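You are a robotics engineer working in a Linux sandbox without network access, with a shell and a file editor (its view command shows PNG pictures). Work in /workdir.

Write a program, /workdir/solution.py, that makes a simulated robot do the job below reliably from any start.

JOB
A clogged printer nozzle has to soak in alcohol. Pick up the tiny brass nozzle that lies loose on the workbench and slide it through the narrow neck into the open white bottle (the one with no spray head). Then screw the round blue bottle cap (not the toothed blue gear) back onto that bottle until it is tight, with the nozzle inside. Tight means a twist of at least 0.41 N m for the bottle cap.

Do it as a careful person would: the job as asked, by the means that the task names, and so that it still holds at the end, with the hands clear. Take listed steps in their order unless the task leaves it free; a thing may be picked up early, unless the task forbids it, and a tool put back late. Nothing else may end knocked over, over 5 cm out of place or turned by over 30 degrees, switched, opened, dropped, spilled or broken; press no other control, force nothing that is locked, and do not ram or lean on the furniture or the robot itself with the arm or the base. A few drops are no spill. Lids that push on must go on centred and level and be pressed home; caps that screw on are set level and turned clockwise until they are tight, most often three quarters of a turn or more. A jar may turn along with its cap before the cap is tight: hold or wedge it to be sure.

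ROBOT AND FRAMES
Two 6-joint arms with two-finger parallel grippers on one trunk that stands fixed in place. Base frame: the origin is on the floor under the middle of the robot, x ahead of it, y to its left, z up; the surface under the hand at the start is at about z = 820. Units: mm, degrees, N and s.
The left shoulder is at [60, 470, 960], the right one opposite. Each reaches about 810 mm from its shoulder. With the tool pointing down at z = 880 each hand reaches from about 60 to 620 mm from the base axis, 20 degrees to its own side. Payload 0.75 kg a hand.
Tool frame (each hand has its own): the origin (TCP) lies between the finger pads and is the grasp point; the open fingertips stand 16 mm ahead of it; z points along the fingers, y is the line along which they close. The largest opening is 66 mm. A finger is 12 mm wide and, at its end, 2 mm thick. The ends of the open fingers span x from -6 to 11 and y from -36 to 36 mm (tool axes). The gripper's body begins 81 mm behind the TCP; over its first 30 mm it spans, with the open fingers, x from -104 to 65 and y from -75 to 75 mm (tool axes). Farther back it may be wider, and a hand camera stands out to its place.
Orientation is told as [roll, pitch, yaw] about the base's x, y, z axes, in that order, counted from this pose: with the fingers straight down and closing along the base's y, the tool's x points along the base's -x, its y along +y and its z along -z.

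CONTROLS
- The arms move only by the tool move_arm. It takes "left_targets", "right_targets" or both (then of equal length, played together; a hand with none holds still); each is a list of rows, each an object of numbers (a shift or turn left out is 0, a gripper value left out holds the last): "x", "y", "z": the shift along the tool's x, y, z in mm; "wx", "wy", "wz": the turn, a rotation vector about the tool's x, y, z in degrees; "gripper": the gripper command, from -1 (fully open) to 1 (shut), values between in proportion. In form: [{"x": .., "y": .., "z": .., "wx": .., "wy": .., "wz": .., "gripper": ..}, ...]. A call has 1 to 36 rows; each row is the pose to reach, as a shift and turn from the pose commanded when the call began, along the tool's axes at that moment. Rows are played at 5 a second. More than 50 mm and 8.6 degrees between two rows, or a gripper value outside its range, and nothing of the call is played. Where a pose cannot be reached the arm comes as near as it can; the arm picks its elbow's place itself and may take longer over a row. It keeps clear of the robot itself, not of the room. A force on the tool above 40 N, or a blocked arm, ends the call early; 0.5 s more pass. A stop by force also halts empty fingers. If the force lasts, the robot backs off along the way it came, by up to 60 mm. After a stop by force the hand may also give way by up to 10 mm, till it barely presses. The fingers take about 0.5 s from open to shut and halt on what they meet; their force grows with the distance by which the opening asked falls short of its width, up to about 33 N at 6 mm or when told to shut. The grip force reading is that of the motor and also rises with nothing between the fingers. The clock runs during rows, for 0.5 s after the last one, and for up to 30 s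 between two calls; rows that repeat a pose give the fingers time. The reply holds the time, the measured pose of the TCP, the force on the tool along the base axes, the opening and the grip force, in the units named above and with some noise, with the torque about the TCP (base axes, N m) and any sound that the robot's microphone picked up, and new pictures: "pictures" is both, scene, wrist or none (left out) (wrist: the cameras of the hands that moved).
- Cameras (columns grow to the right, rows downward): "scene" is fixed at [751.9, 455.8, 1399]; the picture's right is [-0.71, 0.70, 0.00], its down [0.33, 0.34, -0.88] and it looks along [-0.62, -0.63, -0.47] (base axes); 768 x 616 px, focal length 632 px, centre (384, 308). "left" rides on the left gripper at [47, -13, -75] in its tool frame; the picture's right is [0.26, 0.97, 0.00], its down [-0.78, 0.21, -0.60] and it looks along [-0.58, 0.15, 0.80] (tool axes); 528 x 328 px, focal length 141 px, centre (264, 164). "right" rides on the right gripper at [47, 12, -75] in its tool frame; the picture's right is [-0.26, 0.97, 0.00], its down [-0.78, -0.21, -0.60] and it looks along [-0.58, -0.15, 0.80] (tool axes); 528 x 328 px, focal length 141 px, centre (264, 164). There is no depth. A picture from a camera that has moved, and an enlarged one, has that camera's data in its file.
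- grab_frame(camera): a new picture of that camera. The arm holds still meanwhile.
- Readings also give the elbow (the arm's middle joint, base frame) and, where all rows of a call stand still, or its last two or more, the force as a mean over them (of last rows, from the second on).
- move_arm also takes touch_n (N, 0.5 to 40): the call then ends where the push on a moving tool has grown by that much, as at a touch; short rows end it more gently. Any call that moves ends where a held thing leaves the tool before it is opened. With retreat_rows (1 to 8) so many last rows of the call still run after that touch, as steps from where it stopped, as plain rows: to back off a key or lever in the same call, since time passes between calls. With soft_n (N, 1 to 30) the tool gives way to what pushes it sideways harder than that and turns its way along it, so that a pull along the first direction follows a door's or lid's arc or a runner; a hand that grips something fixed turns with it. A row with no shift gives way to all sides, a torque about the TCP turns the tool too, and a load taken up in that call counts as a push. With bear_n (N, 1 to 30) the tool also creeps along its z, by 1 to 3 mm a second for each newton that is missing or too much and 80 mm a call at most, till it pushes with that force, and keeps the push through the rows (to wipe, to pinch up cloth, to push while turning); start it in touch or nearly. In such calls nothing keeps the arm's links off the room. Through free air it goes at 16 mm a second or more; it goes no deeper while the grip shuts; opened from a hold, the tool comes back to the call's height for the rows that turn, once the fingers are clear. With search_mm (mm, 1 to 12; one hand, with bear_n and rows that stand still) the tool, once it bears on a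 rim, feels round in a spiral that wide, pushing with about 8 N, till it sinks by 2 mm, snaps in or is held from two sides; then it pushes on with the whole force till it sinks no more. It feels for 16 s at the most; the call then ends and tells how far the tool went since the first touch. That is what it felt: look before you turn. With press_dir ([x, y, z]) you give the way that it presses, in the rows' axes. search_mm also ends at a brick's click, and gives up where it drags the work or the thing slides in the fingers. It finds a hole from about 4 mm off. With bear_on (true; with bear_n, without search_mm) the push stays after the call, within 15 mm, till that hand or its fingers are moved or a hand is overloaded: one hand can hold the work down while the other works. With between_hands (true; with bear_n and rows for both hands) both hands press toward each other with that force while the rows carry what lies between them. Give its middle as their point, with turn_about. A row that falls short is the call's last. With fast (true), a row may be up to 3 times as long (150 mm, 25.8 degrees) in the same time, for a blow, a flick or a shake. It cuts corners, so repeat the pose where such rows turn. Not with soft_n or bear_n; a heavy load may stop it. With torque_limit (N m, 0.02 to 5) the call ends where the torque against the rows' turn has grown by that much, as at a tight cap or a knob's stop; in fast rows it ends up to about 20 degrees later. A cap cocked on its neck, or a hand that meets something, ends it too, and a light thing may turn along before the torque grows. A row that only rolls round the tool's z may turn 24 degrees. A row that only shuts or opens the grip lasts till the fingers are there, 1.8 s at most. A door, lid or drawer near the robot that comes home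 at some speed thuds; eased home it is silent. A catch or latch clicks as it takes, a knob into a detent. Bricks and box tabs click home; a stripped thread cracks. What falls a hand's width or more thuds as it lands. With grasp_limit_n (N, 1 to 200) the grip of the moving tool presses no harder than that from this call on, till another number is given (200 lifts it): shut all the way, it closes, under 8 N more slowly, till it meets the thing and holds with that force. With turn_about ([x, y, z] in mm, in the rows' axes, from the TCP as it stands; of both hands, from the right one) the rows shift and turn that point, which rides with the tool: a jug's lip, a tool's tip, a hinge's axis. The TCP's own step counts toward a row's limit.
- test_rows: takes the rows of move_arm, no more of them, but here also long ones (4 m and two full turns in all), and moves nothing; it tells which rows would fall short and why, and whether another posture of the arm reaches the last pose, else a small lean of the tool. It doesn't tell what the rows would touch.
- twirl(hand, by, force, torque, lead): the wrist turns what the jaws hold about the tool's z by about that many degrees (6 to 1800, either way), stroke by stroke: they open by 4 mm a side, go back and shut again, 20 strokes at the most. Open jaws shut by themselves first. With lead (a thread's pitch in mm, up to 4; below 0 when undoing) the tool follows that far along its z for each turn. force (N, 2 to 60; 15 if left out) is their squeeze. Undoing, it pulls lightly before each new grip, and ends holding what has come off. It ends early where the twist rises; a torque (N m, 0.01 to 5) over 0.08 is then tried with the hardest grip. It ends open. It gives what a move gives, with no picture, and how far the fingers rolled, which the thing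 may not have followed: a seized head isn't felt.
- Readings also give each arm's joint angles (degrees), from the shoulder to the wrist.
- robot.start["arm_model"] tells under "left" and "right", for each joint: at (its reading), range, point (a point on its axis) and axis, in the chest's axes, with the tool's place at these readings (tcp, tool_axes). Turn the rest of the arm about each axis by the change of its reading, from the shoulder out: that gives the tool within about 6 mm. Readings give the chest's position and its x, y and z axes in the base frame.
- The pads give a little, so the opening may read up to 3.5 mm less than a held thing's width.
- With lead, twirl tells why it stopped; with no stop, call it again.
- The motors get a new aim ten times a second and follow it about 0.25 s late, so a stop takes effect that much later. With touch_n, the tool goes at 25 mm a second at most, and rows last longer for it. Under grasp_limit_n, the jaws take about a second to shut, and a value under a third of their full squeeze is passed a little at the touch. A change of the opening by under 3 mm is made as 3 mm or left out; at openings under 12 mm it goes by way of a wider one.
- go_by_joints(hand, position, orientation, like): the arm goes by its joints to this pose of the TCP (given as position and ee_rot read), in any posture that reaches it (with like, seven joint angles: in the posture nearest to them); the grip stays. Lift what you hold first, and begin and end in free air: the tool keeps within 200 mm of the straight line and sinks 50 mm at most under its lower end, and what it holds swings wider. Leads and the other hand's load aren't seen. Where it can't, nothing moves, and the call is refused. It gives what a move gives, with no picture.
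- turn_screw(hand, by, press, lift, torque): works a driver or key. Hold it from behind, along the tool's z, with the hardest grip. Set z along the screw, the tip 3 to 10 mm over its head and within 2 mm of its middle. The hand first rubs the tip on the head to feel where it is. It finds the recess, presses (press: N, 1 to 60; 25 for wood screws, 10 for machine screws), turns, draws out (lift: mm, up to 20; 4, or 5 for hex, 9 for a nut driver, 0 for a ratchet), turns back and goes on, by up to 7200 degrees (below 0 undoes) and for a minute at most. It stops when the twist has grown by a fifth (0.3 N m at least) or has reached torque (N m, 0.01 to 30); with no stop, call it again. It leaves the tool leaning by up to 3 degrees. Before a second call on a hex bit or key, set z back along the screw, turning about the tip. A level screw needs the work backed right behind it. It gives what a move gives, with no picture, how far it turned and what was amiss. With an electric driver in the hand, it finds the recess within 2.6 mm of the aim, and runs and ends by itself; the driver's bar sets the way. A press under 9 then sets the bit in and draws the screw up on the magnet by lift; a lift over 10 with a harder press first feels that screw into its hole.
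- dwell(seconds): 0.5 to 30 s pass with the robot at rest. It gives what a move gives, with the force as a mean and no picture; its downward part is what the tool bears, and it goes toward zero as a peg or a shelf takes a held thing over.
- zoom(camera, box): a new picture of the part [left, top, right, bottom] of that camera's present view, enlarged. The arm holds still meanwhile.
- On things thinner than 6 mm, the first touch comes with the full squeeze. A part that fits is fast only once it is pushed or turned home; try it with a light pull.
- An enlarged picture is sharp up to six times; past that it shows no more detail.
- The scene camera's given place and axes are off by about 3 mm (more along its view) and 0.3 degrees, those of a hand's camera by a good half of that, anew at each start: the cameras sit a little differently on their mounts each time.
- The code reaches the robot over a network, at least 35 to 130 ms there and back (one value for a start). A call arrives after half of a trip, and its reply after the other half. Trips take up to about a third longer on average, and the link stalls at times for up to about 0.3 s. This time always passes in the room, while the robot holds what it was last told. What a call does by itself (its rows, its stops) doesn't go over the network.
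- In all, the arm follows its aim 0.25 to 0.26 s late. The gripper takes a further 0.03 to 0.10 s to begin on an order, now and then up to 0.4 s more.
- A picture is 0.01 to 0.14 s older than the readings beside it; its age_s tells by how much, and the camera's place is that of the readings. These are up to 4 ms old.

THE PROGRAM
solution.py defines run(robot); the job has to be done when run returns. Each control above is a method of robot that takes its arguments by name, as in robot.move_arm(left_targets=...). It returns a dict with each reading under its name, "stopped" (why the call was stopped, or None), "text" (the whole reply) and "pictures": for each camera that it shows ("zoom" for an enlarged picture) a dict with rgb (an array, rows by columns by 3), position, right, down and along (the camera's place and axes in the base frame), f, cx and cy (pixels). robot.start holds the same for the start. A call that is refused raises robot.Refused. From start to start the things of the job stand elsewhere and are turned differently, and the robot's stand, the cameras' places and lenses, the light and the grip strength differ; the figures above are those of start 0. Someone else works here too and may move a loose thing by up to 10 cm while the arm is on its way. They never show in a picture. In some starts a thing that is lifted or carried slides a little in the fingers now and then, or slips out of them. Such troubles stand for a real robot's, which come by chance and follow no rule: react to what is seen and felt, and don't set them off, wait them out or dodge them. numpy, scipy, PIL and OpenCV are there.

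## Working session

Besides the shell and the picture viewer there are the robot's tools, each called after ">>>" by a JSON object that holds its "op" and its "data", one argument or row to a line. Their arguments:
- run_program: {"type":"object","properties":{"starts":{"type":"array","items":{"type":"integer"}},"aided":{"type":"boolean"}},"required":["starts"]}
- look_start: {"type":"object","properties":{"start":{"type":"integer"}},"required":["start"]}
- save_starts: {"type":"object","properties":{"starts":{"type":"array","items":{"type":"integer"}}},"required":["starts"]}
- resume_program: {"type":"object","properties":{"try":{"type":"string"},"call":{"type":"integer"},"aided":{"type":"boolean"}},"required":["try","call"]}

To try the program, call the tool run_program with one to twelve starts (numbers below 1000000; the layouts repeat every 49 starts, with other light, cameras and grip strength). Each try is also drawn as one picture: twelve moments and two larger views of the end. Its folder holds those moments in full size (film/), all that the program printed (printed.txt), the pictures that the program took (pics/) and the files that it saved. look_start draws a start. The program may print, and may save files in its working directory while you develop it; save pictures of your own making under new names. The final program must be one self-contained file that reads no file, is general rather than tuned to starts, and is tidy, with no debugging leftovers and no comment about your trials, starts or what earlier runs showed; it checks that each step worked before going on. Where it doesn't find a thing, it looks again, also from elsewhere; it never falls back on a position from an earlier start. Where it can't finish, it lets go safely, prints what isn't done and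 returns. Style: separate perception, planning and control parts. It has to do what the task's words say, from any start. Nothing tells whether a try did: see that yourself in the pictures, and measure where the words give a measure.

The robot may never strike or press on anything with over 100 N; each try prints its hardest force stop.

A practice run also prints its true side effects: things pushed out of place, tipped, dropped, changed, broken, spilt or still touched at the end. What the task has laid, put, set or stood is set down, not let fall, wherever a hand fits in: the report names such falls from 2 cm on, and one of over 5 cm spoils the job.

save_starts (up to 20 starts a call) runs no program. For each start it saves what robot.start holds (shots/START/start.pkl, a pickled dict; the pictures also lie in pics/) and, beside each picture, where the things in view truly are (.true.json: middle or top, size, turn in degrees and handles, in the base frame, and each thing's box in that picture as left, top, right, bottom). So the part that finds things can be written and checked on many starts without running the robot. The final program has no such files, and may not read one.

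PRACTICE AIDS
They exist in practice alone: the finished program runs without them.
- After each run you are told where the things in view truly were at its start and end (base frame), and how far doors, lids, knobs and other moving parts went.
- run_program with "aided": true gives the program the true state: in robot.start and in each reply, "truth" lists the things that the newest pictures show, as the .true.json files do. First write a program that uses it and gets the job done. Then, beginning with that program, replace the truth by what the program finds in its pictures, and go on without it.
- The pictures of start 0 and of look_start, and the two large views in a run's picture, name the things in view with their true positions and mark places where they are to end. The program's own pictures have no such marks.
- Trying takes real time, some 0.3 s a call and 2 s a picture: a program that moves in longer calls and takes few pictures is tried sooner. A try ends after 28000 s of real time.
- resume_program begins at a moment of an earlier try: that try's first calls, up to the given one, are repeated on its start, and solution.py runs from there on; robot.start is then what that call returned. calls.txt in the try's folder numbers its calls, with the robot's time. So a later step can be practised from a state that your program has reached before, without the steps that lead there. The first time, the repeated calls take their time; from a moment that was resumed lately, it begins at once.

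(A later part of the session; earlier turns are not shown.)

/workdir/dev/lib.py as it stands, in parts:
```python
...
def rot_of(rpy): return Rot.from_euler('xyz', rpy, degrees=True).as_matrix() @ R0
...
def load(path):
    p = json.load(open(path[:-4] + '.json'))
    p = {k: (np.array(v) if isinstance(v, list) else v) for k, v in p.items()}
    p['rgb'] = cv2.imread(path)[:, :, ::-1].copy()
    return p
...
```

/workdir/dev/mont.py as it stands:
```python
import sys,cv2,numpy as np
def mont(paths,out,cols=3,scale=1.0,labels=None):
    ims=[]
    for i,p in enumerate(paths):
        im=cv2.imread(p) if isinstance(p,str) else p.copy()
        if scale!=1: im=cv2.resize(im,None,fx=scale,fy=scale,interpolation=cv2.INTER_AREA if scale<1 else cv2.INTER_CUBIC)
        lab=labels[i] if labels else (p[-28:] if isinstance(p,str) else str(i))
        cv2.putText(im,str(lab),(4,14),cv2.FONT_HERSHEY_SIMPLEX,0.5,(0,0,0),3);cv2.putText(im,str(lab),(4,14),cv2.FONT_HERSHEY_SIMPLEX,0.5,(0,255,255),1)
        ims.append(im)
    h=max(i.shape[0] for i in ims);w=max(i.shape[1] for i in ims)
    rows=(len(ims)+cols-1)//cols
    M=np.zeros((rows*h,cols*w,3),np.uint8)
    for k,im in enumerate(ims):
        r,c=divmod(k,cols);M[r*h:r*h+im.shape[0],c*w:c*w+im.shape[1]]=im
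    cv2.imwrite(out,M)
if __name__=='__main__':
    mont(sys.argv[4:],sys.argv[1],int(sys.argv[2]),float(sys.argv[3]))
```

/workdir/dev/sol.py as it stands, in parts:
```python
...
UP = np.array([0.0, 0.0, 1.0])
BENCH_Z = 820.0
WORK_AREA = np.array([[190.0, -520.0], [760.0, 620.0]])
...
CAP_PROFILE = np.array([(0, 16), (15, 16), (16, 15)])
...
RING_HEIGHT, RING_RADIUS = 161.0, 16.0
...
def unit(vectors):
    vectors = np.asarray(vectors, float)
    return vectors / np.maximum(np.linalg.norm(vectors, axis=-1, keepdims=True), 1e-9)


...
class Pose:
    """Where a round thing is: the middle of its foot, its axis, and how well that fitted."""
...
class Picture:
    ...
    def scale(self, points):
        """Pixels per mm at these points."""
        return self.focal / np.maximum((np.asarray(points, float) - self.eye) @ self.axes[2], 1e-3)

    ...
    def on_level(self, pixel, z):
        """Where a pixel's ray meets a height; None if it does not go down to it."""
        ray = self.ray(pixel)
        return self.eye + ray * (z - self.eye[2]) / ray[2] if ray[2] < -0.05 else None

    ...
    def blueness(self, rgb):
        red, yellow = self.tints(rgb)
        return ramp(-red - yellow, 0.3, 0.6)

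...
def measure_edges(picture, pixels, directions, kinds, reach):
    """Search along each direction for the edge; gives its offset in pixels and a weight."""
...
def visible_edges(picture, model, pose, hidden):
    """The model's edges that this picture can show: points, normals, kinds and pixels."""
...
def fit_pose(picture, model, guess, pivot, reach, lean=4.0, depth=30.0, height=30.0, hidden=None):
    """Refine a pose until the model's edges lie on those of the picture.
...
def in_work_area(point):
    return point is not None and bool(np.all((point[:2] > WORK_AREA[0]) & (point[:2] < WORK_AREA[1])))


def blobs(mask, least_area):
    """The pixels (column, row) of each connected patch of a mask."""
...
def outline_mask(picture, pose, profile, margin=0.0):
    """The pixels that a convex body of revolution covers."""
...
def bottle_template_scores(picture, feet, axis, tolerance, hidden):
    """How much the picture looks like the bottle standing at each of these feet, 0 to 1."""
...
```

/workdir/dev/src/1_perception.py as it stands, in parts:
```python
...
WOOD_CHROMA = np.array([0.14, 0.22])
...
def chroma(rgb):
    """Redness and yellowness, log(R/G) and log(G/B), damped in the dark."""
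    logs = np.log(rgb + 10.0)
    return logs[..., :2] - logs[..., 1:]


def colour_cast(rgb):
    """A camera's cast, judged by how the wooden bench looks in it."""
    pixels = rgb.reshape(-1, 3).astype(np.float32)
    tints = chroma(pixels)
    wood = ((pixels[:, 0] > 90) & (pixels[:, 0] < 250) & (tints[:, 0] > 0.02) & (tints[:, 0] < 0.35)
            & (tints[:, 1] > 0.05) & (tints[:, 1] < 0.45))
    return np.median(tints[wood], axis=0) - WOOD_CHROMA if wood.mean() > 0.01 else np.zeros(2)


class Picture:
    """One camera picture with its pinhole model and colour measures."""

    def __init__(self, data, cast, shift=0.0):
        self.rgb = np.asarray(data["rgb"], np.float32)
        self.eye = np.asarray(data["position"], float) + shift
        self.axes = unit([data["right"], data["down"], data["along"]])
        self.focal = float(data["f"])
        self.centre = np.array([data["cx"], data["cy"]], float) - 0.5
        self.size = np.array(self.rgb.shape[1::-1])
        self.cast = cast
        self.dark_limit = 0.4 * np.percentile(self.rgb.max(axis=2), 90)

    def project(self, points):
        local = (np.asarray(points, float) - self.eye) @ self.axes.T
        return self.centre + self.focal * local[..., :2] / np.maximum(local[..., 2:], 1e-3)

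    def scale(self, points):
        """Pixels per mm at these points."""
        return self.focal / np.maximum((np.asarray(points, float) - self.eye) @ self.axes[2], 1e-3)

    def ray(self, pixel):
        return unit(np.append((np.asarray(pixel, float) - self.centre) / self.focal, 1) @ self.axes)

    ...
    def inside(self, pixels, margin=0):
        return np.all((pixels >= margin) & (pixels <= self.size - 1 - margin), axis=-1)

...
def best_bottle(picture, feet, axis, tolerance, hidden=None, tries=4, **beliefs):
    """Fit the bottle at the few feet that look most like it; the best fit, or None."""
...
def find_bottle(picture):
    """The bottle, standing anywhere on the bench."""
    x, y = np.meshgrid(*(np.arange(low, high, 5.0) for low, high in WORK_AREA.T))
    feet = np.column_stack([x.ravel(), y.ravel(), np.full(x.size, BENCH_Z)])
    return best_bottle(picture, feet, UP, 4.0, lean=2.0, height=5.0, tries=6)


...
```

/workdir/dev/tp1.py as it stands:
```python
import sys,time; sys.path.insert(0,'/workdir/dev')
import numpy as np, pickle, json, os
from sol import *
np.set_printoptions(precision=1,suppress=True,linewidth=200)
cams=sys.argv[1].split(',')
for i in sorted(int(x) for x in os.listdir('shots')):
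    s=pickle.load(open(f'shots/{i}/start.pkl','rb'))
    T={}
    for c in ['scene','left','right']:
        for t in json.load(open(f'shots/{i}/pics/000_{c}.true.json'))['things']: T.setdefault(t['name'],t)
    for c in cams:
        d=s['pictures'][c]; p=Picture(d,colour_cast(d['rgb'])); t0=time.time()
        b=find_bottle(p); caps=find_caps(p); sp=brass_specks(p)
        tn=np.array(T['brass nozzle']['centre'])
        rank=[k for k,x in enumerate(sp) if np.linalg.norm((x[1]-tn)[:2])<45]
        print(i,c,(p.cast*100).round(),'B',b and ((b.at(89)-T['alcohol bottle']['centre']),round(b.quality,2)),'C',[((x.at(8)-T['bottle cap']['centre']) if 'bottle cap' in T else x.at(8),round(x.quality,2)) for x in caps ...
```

View /workdir/dev/m1.png

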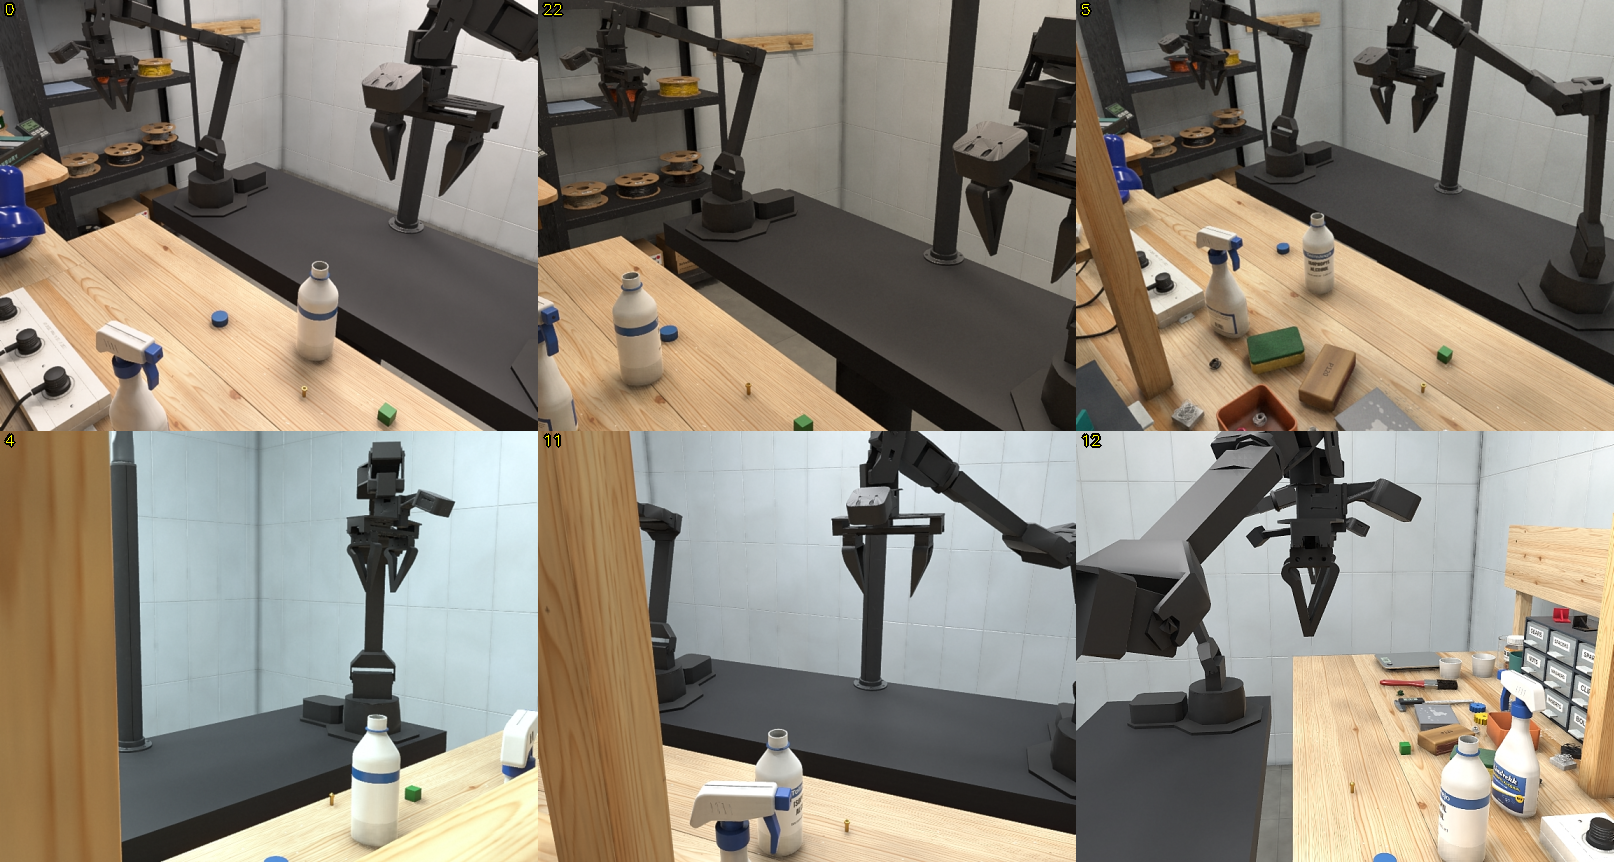

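```bash
cd /workdir; python3 - <<'EOF'
import re
p='dev/src/1_perception.py'; s=open(p).read()
old=s[s.index('def colour_cast(rgb):'):s.index('class Picture:')]
s=s.replace(old,'')
s=s.replace('''    def __init__(self, data, cast, shift=0.0):''','''    def __init__(self, data, cast=None, shift=0.0):''')
s=s.replace('''        self.cast = cast
        self.dark_limit = 0.4 * np.percentile(self.rgb.max(axis=2), 90)
''','''        self.dark_limit = 0.4 * np.percentile(self.rgb.max(axis=2), 90)
        self.cast = self.cast_on_bench() if cast is None else cast

    def cast_on_bench(self):
        """The camera's colour cast, judged by how the wooden bench looks in it."""
        pixels = self.project(grid_on_bench(np.array([[330.0, -450.0], [600.0, 450.0]]), 5.0))
        columns, rows = pixels[self.inside(pixels)].astype(int).T
        colours = self.rgb[rows, columns]
        tints = chroma(colours)
        wood = (colours.max(axis=1) > 1.5 * self.dark_limit) & (tints.sum(axis=1) > 0.1)
        return np.median(tints[wood], axis=0) - WOOD_CHROMA if wood.sum() > 100 else np.zeros(2)
''')
s=s.replace('''class Picture:''','''def grid_on_bench(area, spacing):
    x, y = np.meshgrid(*(np.arange(low, high, spacing) for low, high in area.T))
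    return np.column_stack([x.ravel(), y.ravel(), np.full(x.size, BENCH_Z)])


class Picture:''')
s=s.replace('''    x, y = np.meshgrid(*(np.arange(low, high, 5.0) for low, high in WORK_AREA.T))
    feet = np.column_stack([x.ravel(), y.ravel(), np.full(x.size, BENCH_Z)])
    return best_bottle(picture, feet, UP''','''    return best_bottle(picture, grid_on_bench(WORK_AREA, 5.0), UP''')
open(p,'w').write(s)
EOF
sed -i "s/Picture(d,colour_cast(d\['rgb'\]))/Picture(d)/" dev/tp1.py; cat dev/build.sh; sh dev/build.sh; python3 dev/tp1.py scene | cut -c1-220
```

```text
cat /workdir/dev/src/[0-9]_*.py > /workdir/dev/sol.py
0 scene [ 3. -0.] B None C [] N [0] [0.39] 1.3
1 scene [-2. -2.] B (array([ 3.5, -7.8,  0.1]), 0.76) C [] N [0] [0.96] 0.8
2 scene [ 2. -0.] B (array([-3.8, -3.4, -1.3]), 0.69) C [] N [0] [1.14] 1.3
3 scene [-8. -2.] B (array([-5.5, -3.8, -0.4]), 0.75) C [] N [0] [1.13, 0.29, 0.11] 0.7
4 scene [-10.  -2.] B (array([-4.2, -2. , -0.8]), 0.83) C [] N [0] [0.66] 0.7
5 scene [1. 1.] B (array([-7.7, -5.3, -0.1]), 0.44) C [] N [0] [0.45] 1.3
6 scene [ 1. -0.] B (array([ 2.1,  1.4, -0.7]), 0.76) C [(array([ 1.2,  1.1, -1.5]), 0.9)] N [0] [0.85, 0.56, 0.08] 0.9
7 scene [-3. -3.] B (array([-10.3,   3.6,  -2.6]), 0.78) C [] N [0] [1.04] 0.8
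8 scene [-0.  3.] B (array([ 5.2,  2.1, -1. ]), 0.7) C [(array([ 5.3,  2.6, -1.7]), 0.82)] N [0] [1.16] 1.4
9 scene [-2. -0.] B (array([ 2.3, -0.5,  1.1]), 0.76) C [] N [0] [1.23] 0.8
10 scene [-6. -4.] B None C [] N [0] [1.15, 0.08] 1.3
11 scene [-1. -2.] B (array([-0.4,  5.2, -2.5]), 0.62) C [] N [0] [0.99] 1.5
12 scene [-1. -1.] B (array([ 0.5, -3.5, -5.2]), 0.81) C [(array([334. , 525.7,  -0.1]), 0.78)] N [0] [1.19, 0.52, 0.15] 0.7
13 scene [-0.  6.] B (array([ 1.1, -3.5, -1.8]), 0.85) C [] N [0] [1.14, 0.26] 0.8
14 scene [-1. -0.] B (array([ 0.4, -1.3, -3.6]), 0.77) C [(array([-2.2, -3.2, -1.5]), 0.88), (array([325.8, 539.6,  -0.2]), 0.86)] N [0] [0.98, 0.54] 0.9
15 scene [ 0. -2.] B (array([ 1.3, -6.3, -1.3]), 0.81) C [] N [0] [0.85, 0.79] 0.7
16 scene [ 2. -1.] B (array([-2.1,  6. ,  0.1]), 0.59) C [(array([-1.9,  5.1, -1.1]), 0.91)] N [0] [1.2] 1.4
17 scene [4. 1.] B (array([ 2.9, -2.6, -3.1]), 0.76) C [] N [0] [0.6, 0.12] 0.7
18 scene [-0. -2.] B (array([ 0.6, -6.6,  0.3]), 0.5) C [] N [0] [0.96, 0.17] 1.4
19 scene [ 3. -1.] B (array([ 1. , -5.7, -0.4]), 0.63) C [] N [0] [1.06, 0.2] 1.3
20 scene [0. 4.] B (array([ 4.4, -1.5, -2.5]), 0.82) C [] N [0] [1.26, 0.61] 0.7
21 scene [-2. -2.] B (array([ 1.2, -7.9,  0.1]), 0.7) C [] N [0] [1.0] 1.4
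22 scene [5. 5.] B (array([-7.1,  2.6, -3. ]), 0.75) C [] N [0] [1.09, 0.26] 1.0
23 scene [-1.  3.] B (array([ 5.1,  5.9, -5.3]), 0.76) C [] N [0] [1.25] 0.5
24 scene [-2.  1.] B (array([ 2.6, -8.4, -1.4]), 0.7) C [(array([ 2. , -6.8, -1.7]), 0.93)] N [0] [1.01, 0.58] 0.9
25 scene [-1. -3.] B (array([-1.4,  2.8, -2.3]), 0.58) C [] N [0] [0.79, 0.79] 0.8
26 scene [-4. -8.] B (array([ 1.3, -0.7, -1.1]), 0.79) C [] N [0] [1.13] 0.6
27 scene [-2. -2.] B (array([-3.9,  0.6, -4.1]), 0.75) C [] N [0] [1.1] 1.2
28 scene [-2.  1.] B (array([ 7.8,  4. , -2.7]), 0.74) C [] N [0] [1.1] 1.2
29 scene [1. 4.] B (array([-0.9, -2.6, -1. ]), 0.89) C [(array([340.1, 544.8,  -0.1]), 0.81)] N [0] [1.0, 0.6, 0.07] 0.5
30 scene [1. 0.] B (array([-5.2, -4.6, -3.3]), 0.78) C [(array([353.5, -72.2, 826.3]), 0.91)] N [0] [1.02, 0.03] 0.7
31 scene [-1. -3.] B (array([-10.5,  -1.4,  -0.7]), 0.64) C [] N [0] [0.94] 1.2
32 scene [-4. -2.] B (array([-4.7,  3. ,  0.7]), 0.82) C [] N [1] [0.93, 0.92, 0.55] 0.6
33 scene [-0. -1.] B (array([-0.4, -3.1, -1.8]), 0.59) C [(array([460.1, -22.9, 826.7]), 0.79)] N [0] [0.86, 0.48] 1.0
34 scene [-3. -4.] B (array([-6.2,  2.8, -1.1]), 0.75) C [] N [0] [1.19, 0.55] 1.0
```

```bash
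cd /workdir; cat > dev/dbg.py <<'EOF'
import sys; sys.path.insert(0,'/workdir/dev')
import numpy as np, cv2, pickle, json
import sol
from sol import *
np.set_printoptions(precision=2,suppress=True,linewidth=200)
def start(i):
    s=pickle.load(open(f'/workdir/shots/{i}/start.pkl','rb')); T={}
    for c in ['scene','left','right']:
        for t in json.load(open(f'/workdir/shots/{i}/pics/000_{c}.true.json'))['things']: T.setdefault(t['name'],t)
    return s,T
def loadpic(path):
    p=json.load(open(path[:-4]+'.json')); p['rgb']=cv2.imread(path)[:,:,::-1].copy(); return p
def overlay(pic, items, size=520, hidden=None, box=None):
    allp=[visible_edges(pic,m,pose,hidden) for m,pose in items]
    P=np.vstack([a[3] for a in allp]) if allp else np.zeros((0,2))
    if box is None:
        if len(P)==0: P=np.array([[0,0],pic.size-1.])
        lo,hi=P.min(0),P.max(0); c=(lo+hi)/2; h=max((hi-lo).max()*0.62,12)
    else: c,h=np.array(box[:2]),box[2]
    k=size/(2*h)
    M=np.array([[k,0,size/2-k*c[0]],[0,k,size/2-k*c[1]]])
    im=cv2.warpAffine(np.ascontiguousarray(pic.rgb[:,:,::-1]).astype(np.uint8),M,(size,size),flags=cv2.INTER_CUBIC)
    for (m,pose),(points,normals,kinds,pixels) in zip(items,allp):
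        if len(points)==0: continue
        fin=max(2.0,0.6*float(pic.scale(pose.foot)))
        f,w=measure_edges(pic,pixels,unit(normals@pic.axes[:2].T),kinds,fin)
        for p,a,b in zip(pixels,f,w):
            u=M@np.r_[p,1]
            col=(0,255,0) if b>0.3 and abs(a)<0.55*fin else ((0,200,255) if b>0.3 else (0,0,255))
            cv2.circle(im,(int(u[0]*8),int(u[1]*8)),11,col,-1,cv2.LINE_AA,3)
    return im
EOF
cat > dev/t.py <<'EOF'
from dbg import *
from mont import mont
ims=[];labs=[]
for i in (0,10,5,18):
    s,T=start(i); p=Picture(s['pictures']['scene'])
    b=np.array(T['alcohol bottle']['centre'])-[0,0,89]
    feet=grid_on_bench(WORK_AREA,5.); sc=bottle_template_scores(p,feet,UP,4.,None)
    near=np.linalg.norm(feet-b,axis=1)<15
    f=fit_pose(p,bottle_edges,Pose(feet[near][sc[near].argmax()],UP),RING_HEIGHT,8,lean=2,height=5)
    print(i,sc.max(),sc[near].max(),f.quality,f.foot-b)
    ims.append(overlay(p,[(bottle_edges,f)],400)); labs.append(i)
for i in (0,22,5,1):
    s,T=start(i); p=Picture(s['pictures']['scene'])
    blue=p.blueness(p.rgb)>0.5
    for blob in blobs(blue,20):
        m=p.on_level(blob.mean(0),828)
        if not in_work_area(m) or m[1]>0 or m[0]>480: continue
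        g=Pose(m-UP*8,UP); o=outline_mask(p,g,CAP_PROFILE); c=o[blob[:,1],blob[:,0]].sum()
        iou=c/(o.sum()+len(blob)-c)
        f=fit_pose(p,cap_edges,g,8,5,lean=3,height=6)
        print(i,m,len(blob),iou,f.quality,blue[outline_mask(p,f,CAP_PROFILE,-1.5)].mean())
        if iou>0.3: ims.append(overlay(p,[(cap_edges,f)],400)); labs.append(i)
mont(ims,'/workdir/dev/m1.png',4,1,labs)
EOF
cd dev; python3 t.py
```

```text
0 0.601173514411563 0.5025248319690551 0.09652509652509651 [-22.3    5.69   0.26]
10 0.506717022793846 0.3766307699273764 0.5615384615384615 [-2.74 -3.85 -0.92]
5 0.4769329598971776 0.4563817730484126 0.4431818181818182 [-7.6  -5.3  -0.09]
18 0.5478131638161888 0.5478131638161888 0.4864864864864865 [ 1.79 -5.36  0.69]
0 [357.33 -75.32 828.  ] 271 0.4936247723132969 0.5510204081632653 0.6058558558558559
22 [ 423.3  -153.85  828.  ] 75 0.12626262626262627 0.18556701030927836 0.16926503340757237
22 [ 402.04 -116.06  828.  ] 346 0.5681444991789819 0.5943396226415094 0.7151898734177216
22 [ 455.74 -162.45  828.  ] 143 0.2348111658456486 0.011111111111111112 0.2972972972972973
5 [ 438.31 -206.06  828.  ] 339 0.2727272727272727 0.030927835051546393 0.45564516129032256
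5 [ 348.67 -130.36  828.  ] 143 0.4627831715210356 0.5673076923076923 0.5909090909090909
1 [ 411.3  -290.93  828.  ] 243 0.5294117647058824 0.6923076923076923 0.6666666666666666
1 [ 415.33 -111.23  828.  ] 46 0.0696969696969697 0.2840909090909091 0.06772908366533864
```

View /workdir/dev/m1.png

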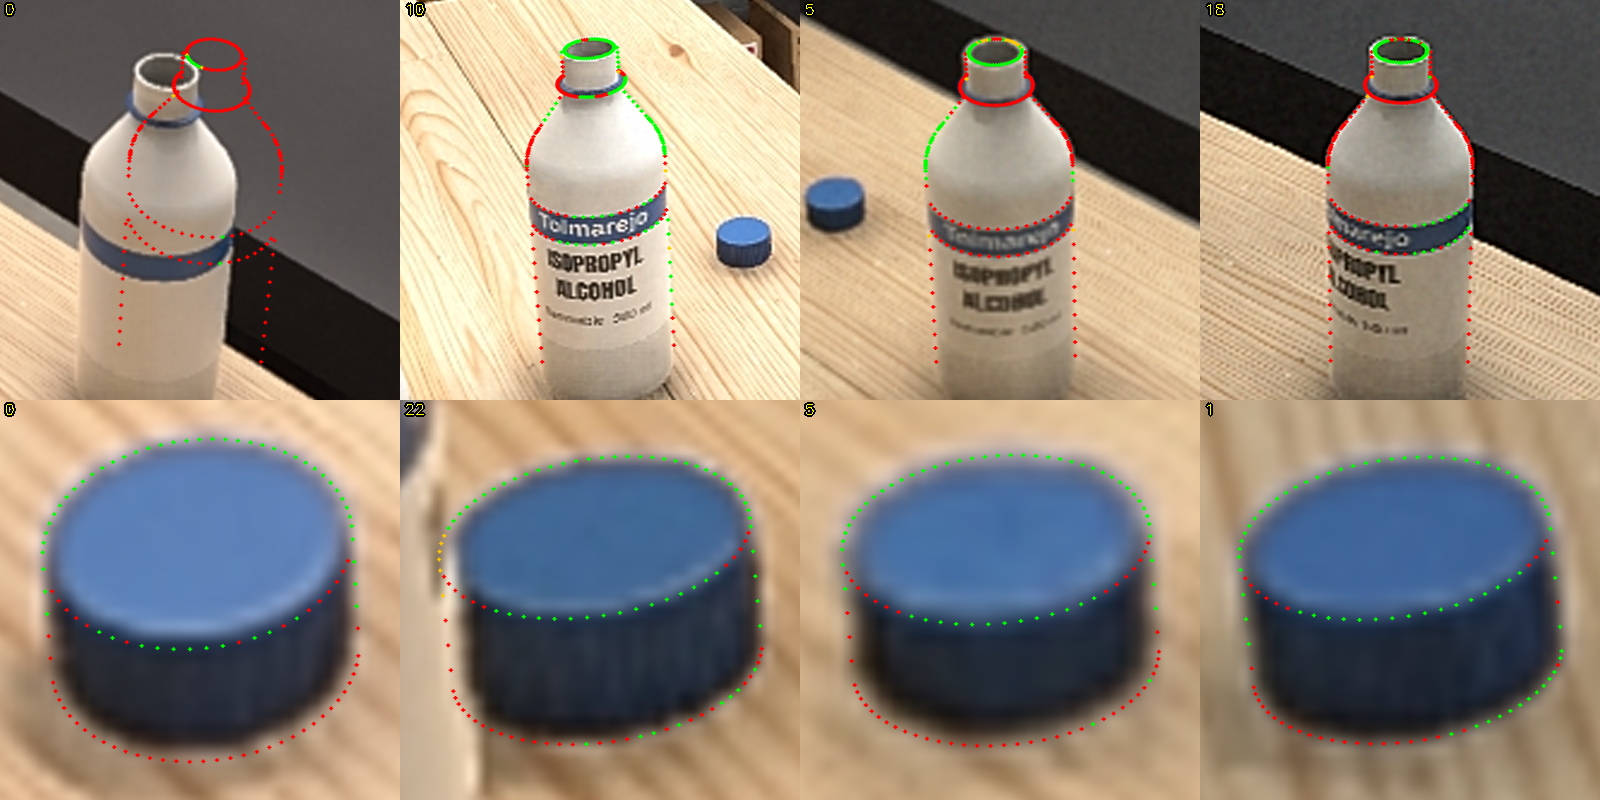

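```bash
cd /workdir/dev; python3 - <<'EOF'
import pickle,cv2,sys
from mont import mont
ims=[];labs=[]
for i in (0,1,2,3,4,5):
  for c in ('left','right'):
    ims.append(pickle.load(open(f'/workdir/shots/{i}/start.pkl','rb'))['pictures'][c]['rgb'][:,:,::-1].copy()); labs.append(f'{i}{c}')
mont(ims,'/workdir/dev/m1.png',3,1,labs)
EOF
ls ../runs/005_start6/pics | head -60 | tr '\n' ' '; python3 mont.py m2.png 3 1 ../runs/005_start6/pics/0{03,04,11,12,20,21,29,30,37,38,45,46}_*.png
```

```text
000_left.json 000_left.png 000_right.json 000_right.png 000_scene.json 000_scene.png 003_left.json 003_left.png 004_zoom.json 004_zoom.png 011_left.json 011_left.png 012_zoom.json 012_zoom.png 020_left.json 020_left.png 021_zoom.json 021_zoom.png 029_left.json 029_left.png 030_zoom.json 030_zoom.png 037_right.json 037_right.png 038_zoom.json 038_zoom.png 045_right.json 045_right.png 046_zoom.json 046_zoom.png 047_scene.json 047_scene.png 
```

View /workdir/dev/m1.png

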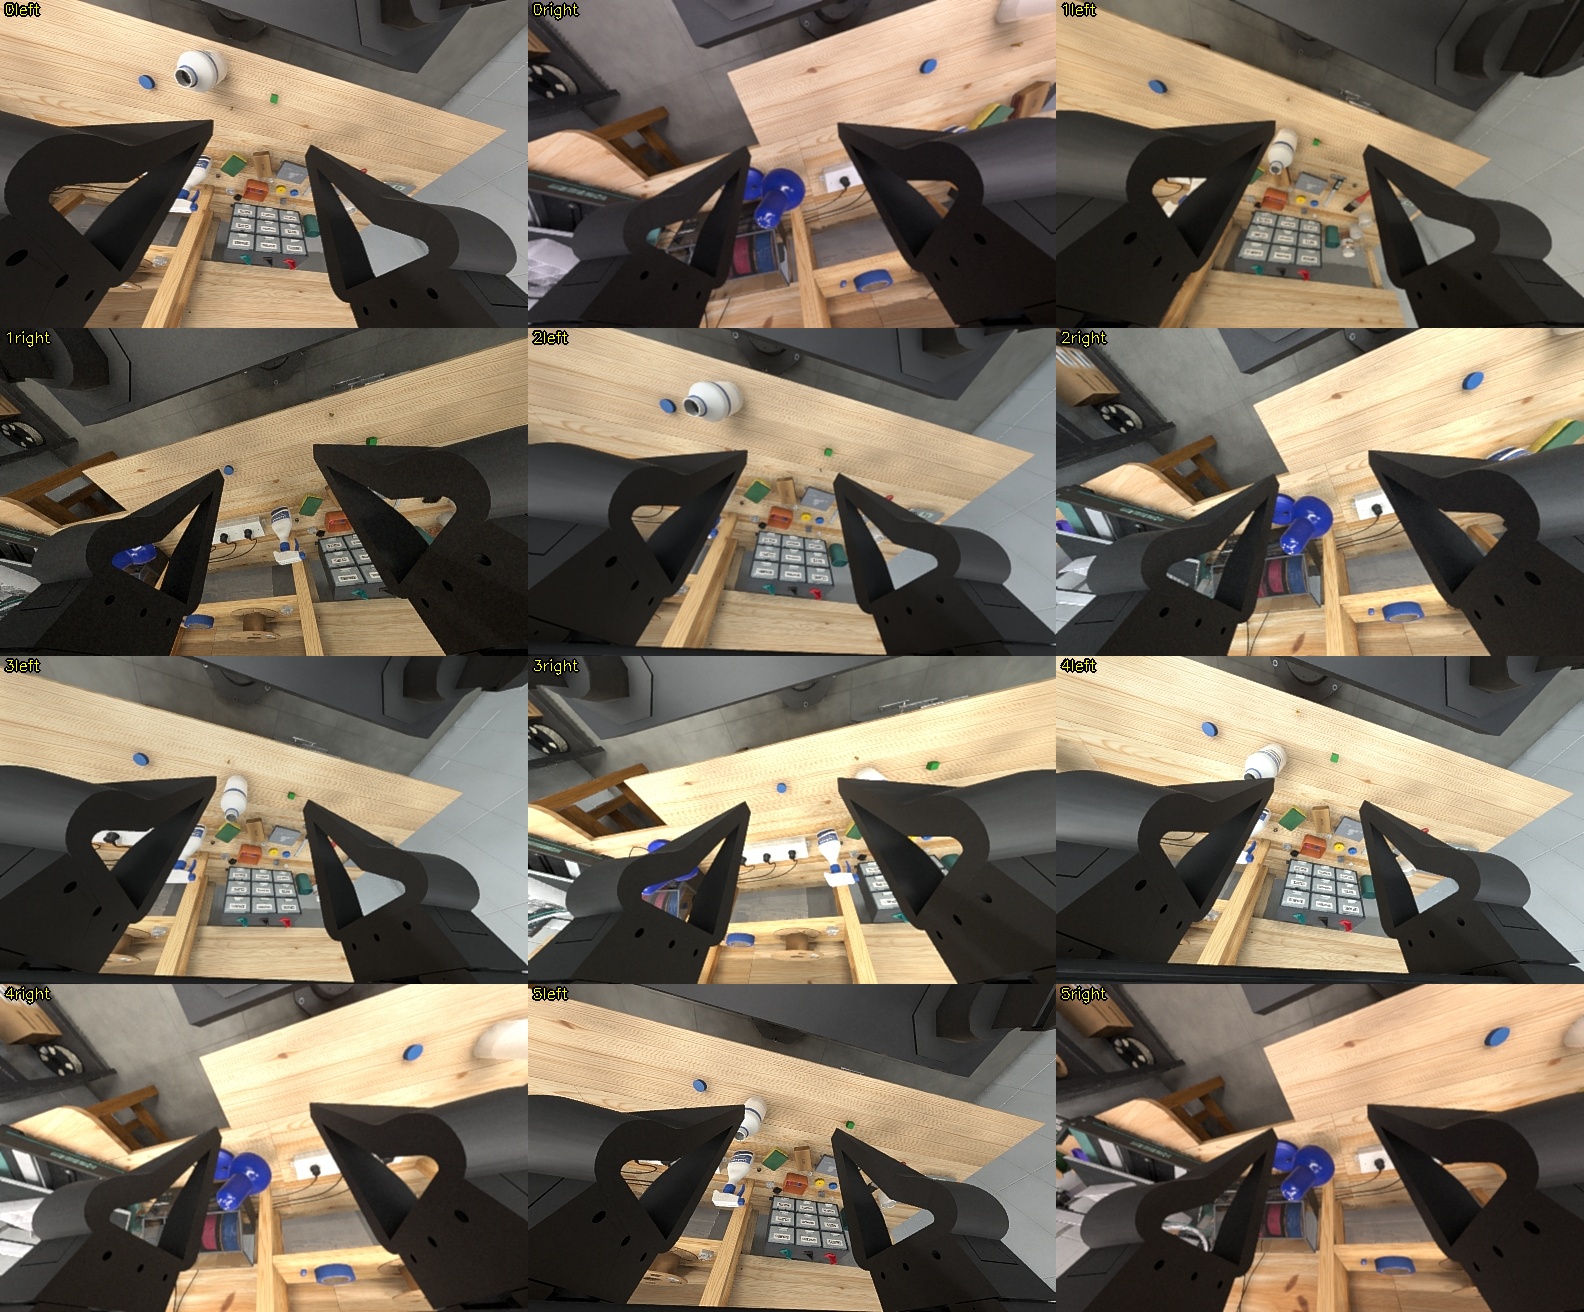

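View /workdir/dev/m2.png

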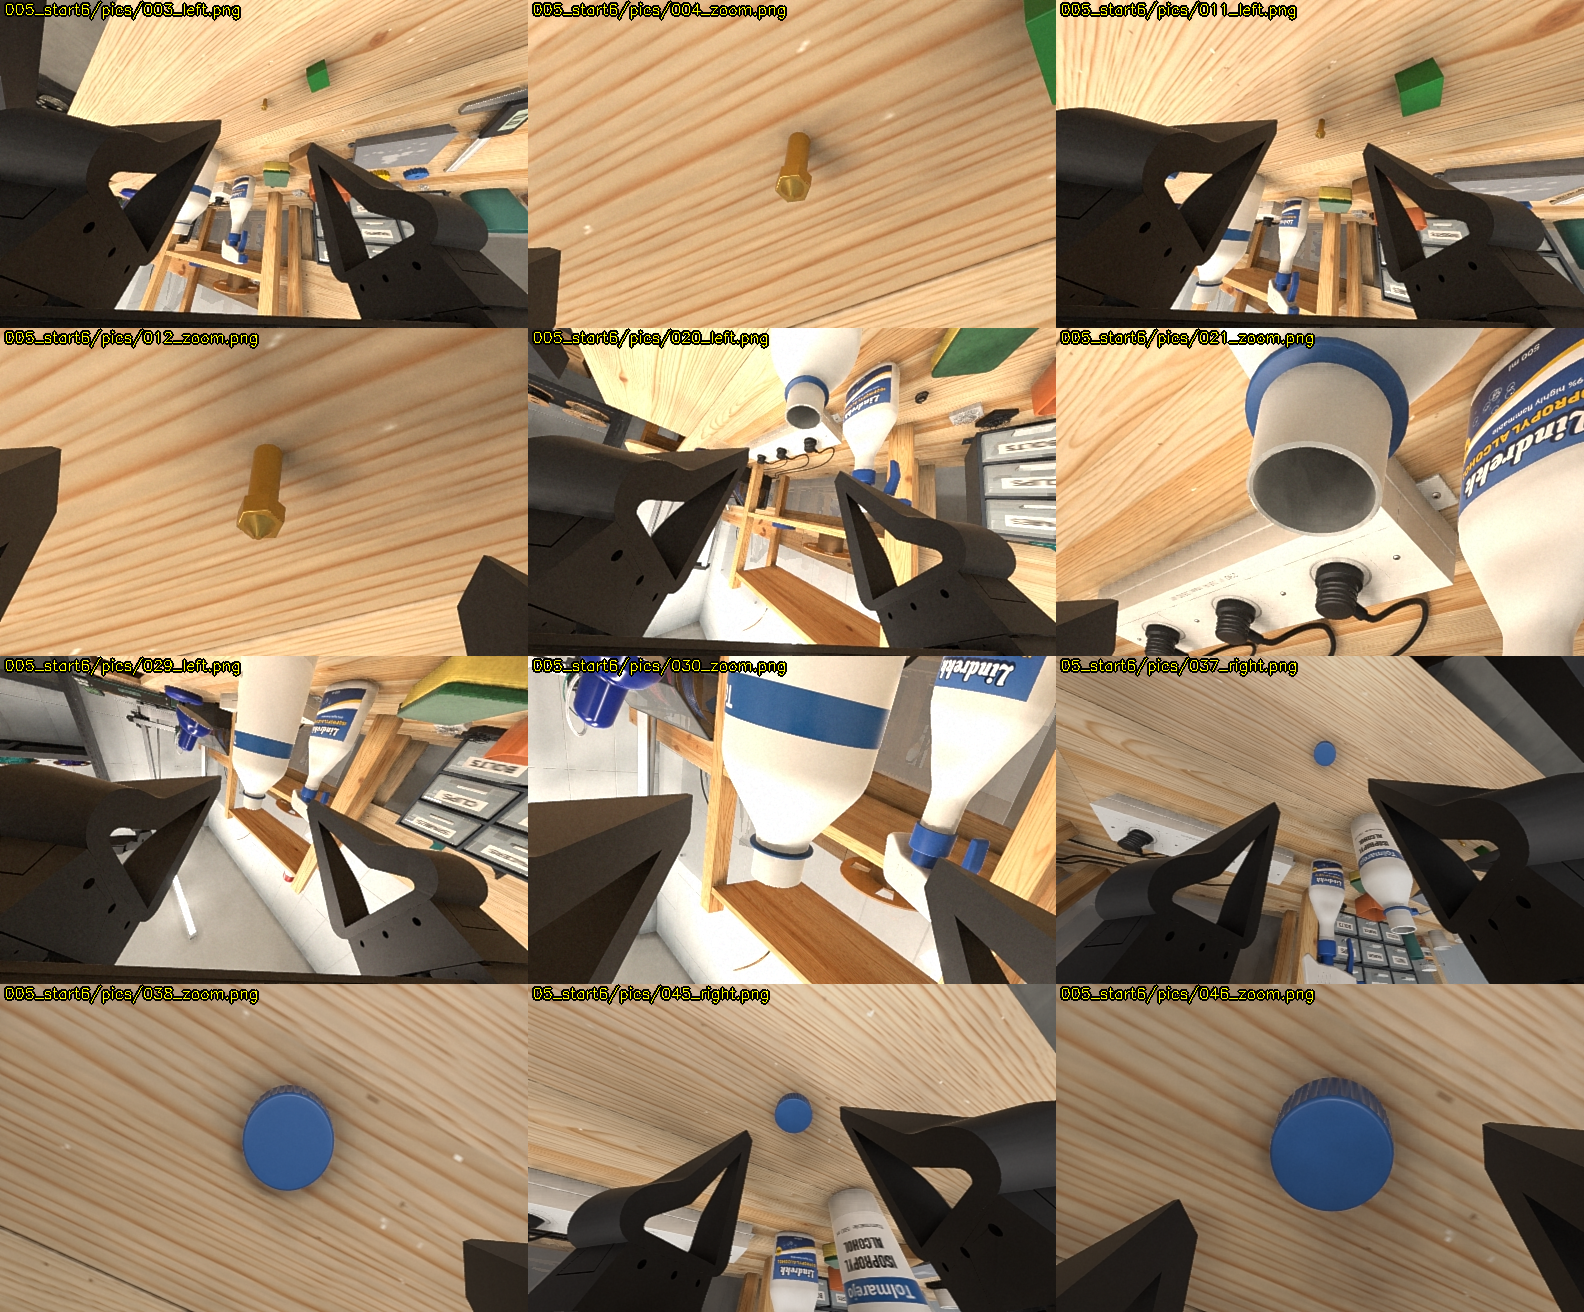

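```bash
cd /workdir/dev; cat > t.py <<'EOF'
from dbg import *
from lib import rot_of
from mont import mont
out=[]
for c in ('left','right'):
    acc=0; mounts=[]; fs=[]
    for i in range(35):
        s,T=start(i); d=s['pictures'][c]; p=Picture(d)
        R=rot_of(s[c+'_ee_rot']); t=np.array(s[c+'_position'])
        mounts.append(np.r_[(p.eye-t)@R,(p.axes@R).ravel(),p.focal,p.centre]); 
        # resample to f=141*3
        k=3*141/p.focal
        M=np.array([[k,0,792-k*p.centre[0]],[0,k,492-k*p.centre[1]]])
        v=cv2.warpAffine(p.rgb.max(2),M,(1584,984),flags=cv2.INTER_CUBIC)
        acc=acc+(v<0.5*np.percentile(p.rgb.max(2),90))
    m=np.array(mounts); print(c,m.mean(0),'\n sd',m.std(0))
    out.append(cv2.cvtColor((255-acc/35*255).astype(np.uint8),cv2.COLOR_GRAY2BGR)); np.save(f'sil_{c}.npy',acc/35)
mont(out,'m1.png',1,0.7)
EOF
python3 t.py
```

```text
left [ 47.1  -12.52 -75.15   0.26   0.97  -0.    -0.78   0.21  -0.6   -0.58   0.15   0.8  140.6  263.5  163.5 ] 
 sd [0.46 0.4  0.16 0.   0.   0.   0.   0.   0.   0.   0.   0.   0.   0.   0.  ]
right [ 47.07  12.44 -75.61  -0.26   0.97   0.    -0.78  -0.21  -0.6   -0.58  -0.15   0.8  140.6  263.5  163.5 ] 
 sd [0.51 0.43 0.13 0.   0.   0.   0.   0.   0.   0.   0.   0.   0.   0.   0.  ]
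```

View /workdir/dev/m1.png

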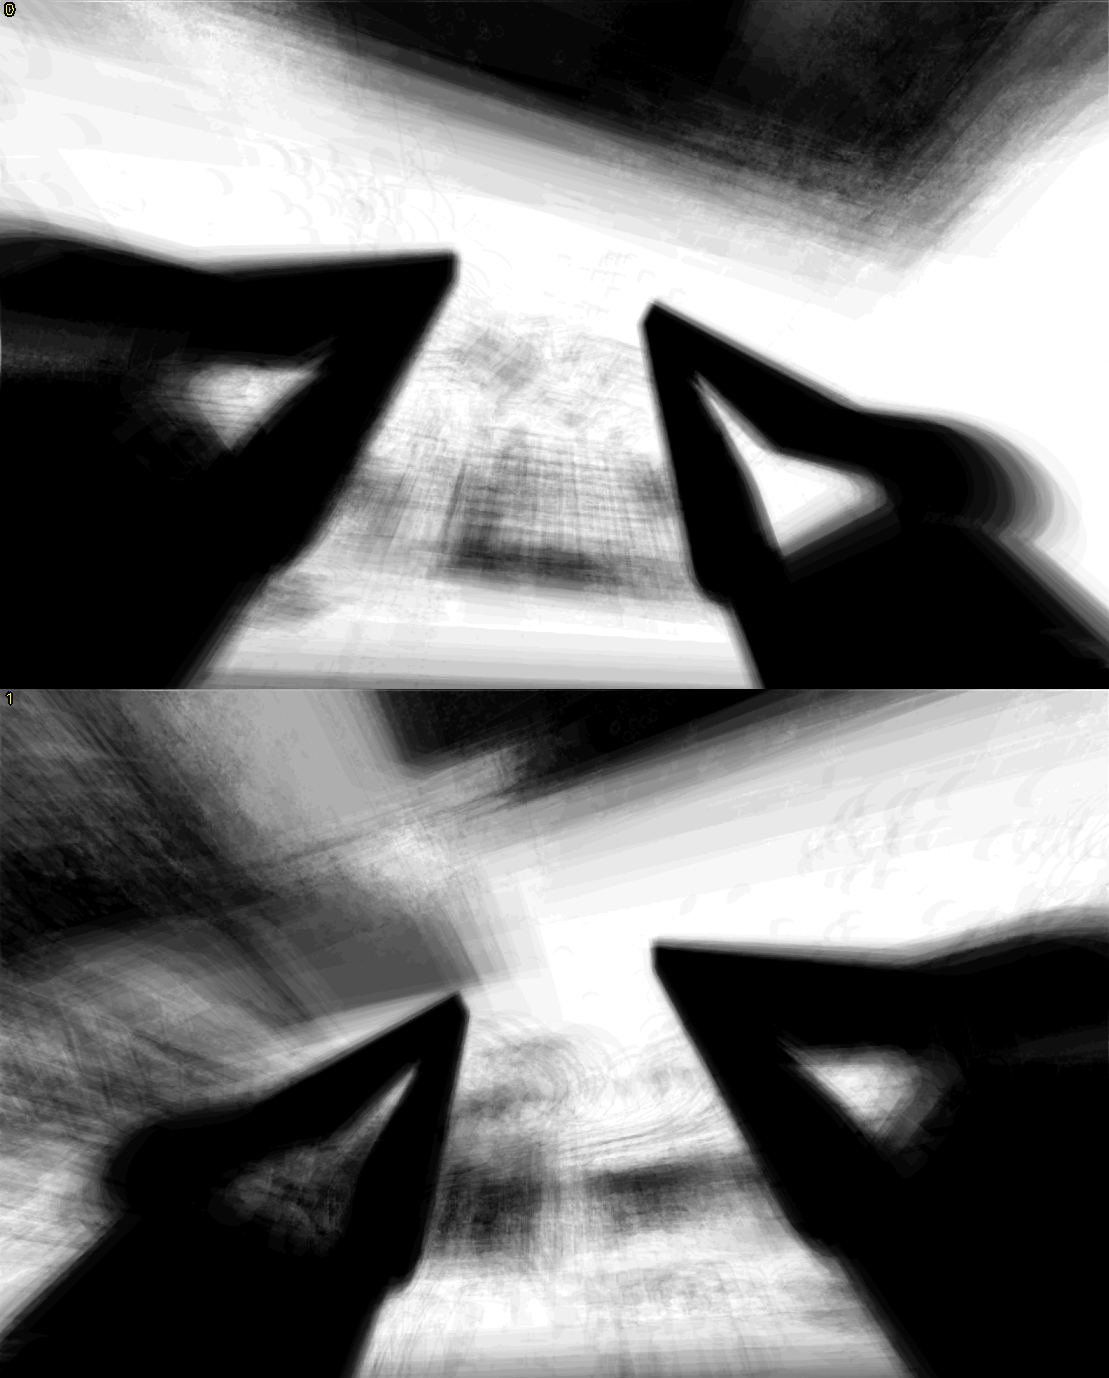

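```bash
cd /workdir/dev; cat > t.py <<'EOF'
from dbg import *
from lib import rot_of
from scipy.optimize import least_squares
cams={}
for c in ('left','right'):
    mounts=[]
    for i in range(35):
        s,T=start(i); d=s['pictures'][c]; p=Picture(d,np.zeros(2))
        R=rot_of(s[c+'_ee_rot']); t=np.array(s[c+'_position'])
        mounts.append(np.r_[(p.eye-t)@R,(p.axes@R).ravel()])
    m=np.array(mounts); print(m[:,3:].std(0)*57.3); m=m.mean(0); cams[c]=(m[:3],m[3:].reshape(3,3))
def proj(c,X):
    e,A=cams[c]; l=(np.asarray(X,float)-e)@A.T
    return np.array([792,492])+423*l[...,:2]/l[...,2:]
def edge(sil,a,b,lo=0.15,hi=0.85):
    a,b=np.array(a)/0.7,np.array(b)/0.7
    n=unit([-(b-a)[1],(b-a)[0]]); pts=[]
    for t in np.linspace(lo,hi,15):
        o=np.arange(-22,22,0.25); P=a+(b-a)*t+o[:,None]*n
        v=ndimage.map_coordinates(sil,P.T[::-1],order=1)
        if v[0]<v[-1]: v=v[::-1];P=P[::-1]
        base=v[-8:].mean(); v=(v-base)/(1-base)
        k=np.clip(v.sum(),0,len(o)-1); pts.append(P[int(k)])
    pts=np.array(pts); m=pts.mean(0); d=np.linalg.svd(pts-m)[2][0]
    return m,d
def meet(l1,l2):
    t=np.linalg.solve(np.c_[l1[1],-l2[1]],l2[0]-l1[0]); return l1[0]+t[0]*l1[1]
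obs={}
G={('left',-1):[(210,265),(456,253),(458,275),(320,540)],('left',1):[(865,408),(654,300),(641,320),(695,580)],
   ('right',1):[(900,965-689),(654,940-689),(654,966-689),(795,1225-689)],('right',-1):[(250,1100-689),(457,994-689),(469,1014-689),(420,1262-689)]}
for (c,sg),(D,A,B,C) in G.items():
    sil=np.load(f'sil_{c}.npy')
    l1,l2,l3=edge(sil,D,A,0.4,0.9),edge(sil,A,B,0.3,0.7),edge(sil,B,C,0.08,0.5)
    on=lambda l,p: l[0]+l[1]*((np.array(p)/0.7-l[0])@l[1])
    obs[c,sg]=[on(l1,D),meet(l1,l2),meet(l2,l3),on(l3,C)]
    print(c,sg,np.array(obs[c,sg]).ravel())
for k,name in enumerate('DABC'):
    f=lambda X: np.concatenate([proj(c,X*[1,sg,1])-o[k] for (c,sg),o in obs.items()])
    r=least_squares(f,[0,35,10.]); print(name,r.x,r.fun)
EOF
python3 t.py
```

```text
[0.06 0.02 0.05 0.04 0.06 0.05 0.05 0.05 0.04]
[0.07 0.02 0.05 0.04 0.07 0.05 0.06 0.06 0.04]
left -1 [300.13 380.58 654.33 357.74 648.9  403.63 453.82 769.66]
left 1 [1233.48  587.12  932.87  429.5   914.02  462.47  989.1   829.34]
right 1 [1286.35  385.53  932.83  359.97  931.04  398.75 1130.78  768.38]
right -1 [356.7  586.26 654.4  436.83 668.52 459.67 607.59 819.86]
D [ 21.92  50.52 -40.06] [-3.65  5.79 -0.86 -1.79 -2.75 -1.75 -1.98 -4.04]
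A [ 6.79 34.5  19.  ] [-2.3   3.85 -0.69  1.61 -1.12  0.73 -1.9  -6.74]
B [-2.66 33.99 18.48] [ 2.12 -2.82  0.81  0.11  1.69  1.07  1.24  1.83]
C [-29.11  41.08 -51.31] [-1.24  3.45 -5.42 -5.63 -0.9   0.84 -6.02  0.46]
```

```bash
cd /workdir/dev; cat >> t.py <<'EOF'
def unpack(v): return [np.array([v[0],v[1],-35.]),np.array([v[2],33+v[8],v[3]]),np.array([v[4],33,v[5]]),np.array([v[6],v[7],-45.])]
def res(v):
    P=unpack(v); out=[]
    for (c,sg),o in obs.items():
        u=[proj(c,p*[1,sg,1]) for p in P]
        for k,(lo,hi) in enumerate([(0.4,0.9),(0.3,0.7),(0.08,0.5)]):
            d=unit(u[k+1]-u[k]); n=np.array([-d[1],d[0]])
            for t in (lo,hi): out.append((o[k]+(o[k+1]-o[k])*t-u[k])@n)
    return np.r_[out,v[8]*1]
r=least_squares(res,[20,50,8,16,-1,16,-25,33,0]); print(np.array(unpack(r.x)),r.fun)
EOF
python3 t.py | tail -5
```

```text
C [-29.11  41.08 -51.31] [-1.24  3.45 -5.42 -5.63 -0.9   0.84 -6.02  0.46]
[[ 17.61  59.36 -35.  ]
 [  6.11  35.01  20.63]
 [ -1.25  33.    15.64]
 [-28.78  41.51 -45.  ]] [-2.29 -3.27 -0.98  1.67  1.82  0.01  3.1   2.14 -0.05  1.29  1.35 -2.03 -2.9  -0.01 -0.3   0.02 -0.5   0.4   2.25  5.9   1.19 -0.12 -0.   -1.89  2.01]
```

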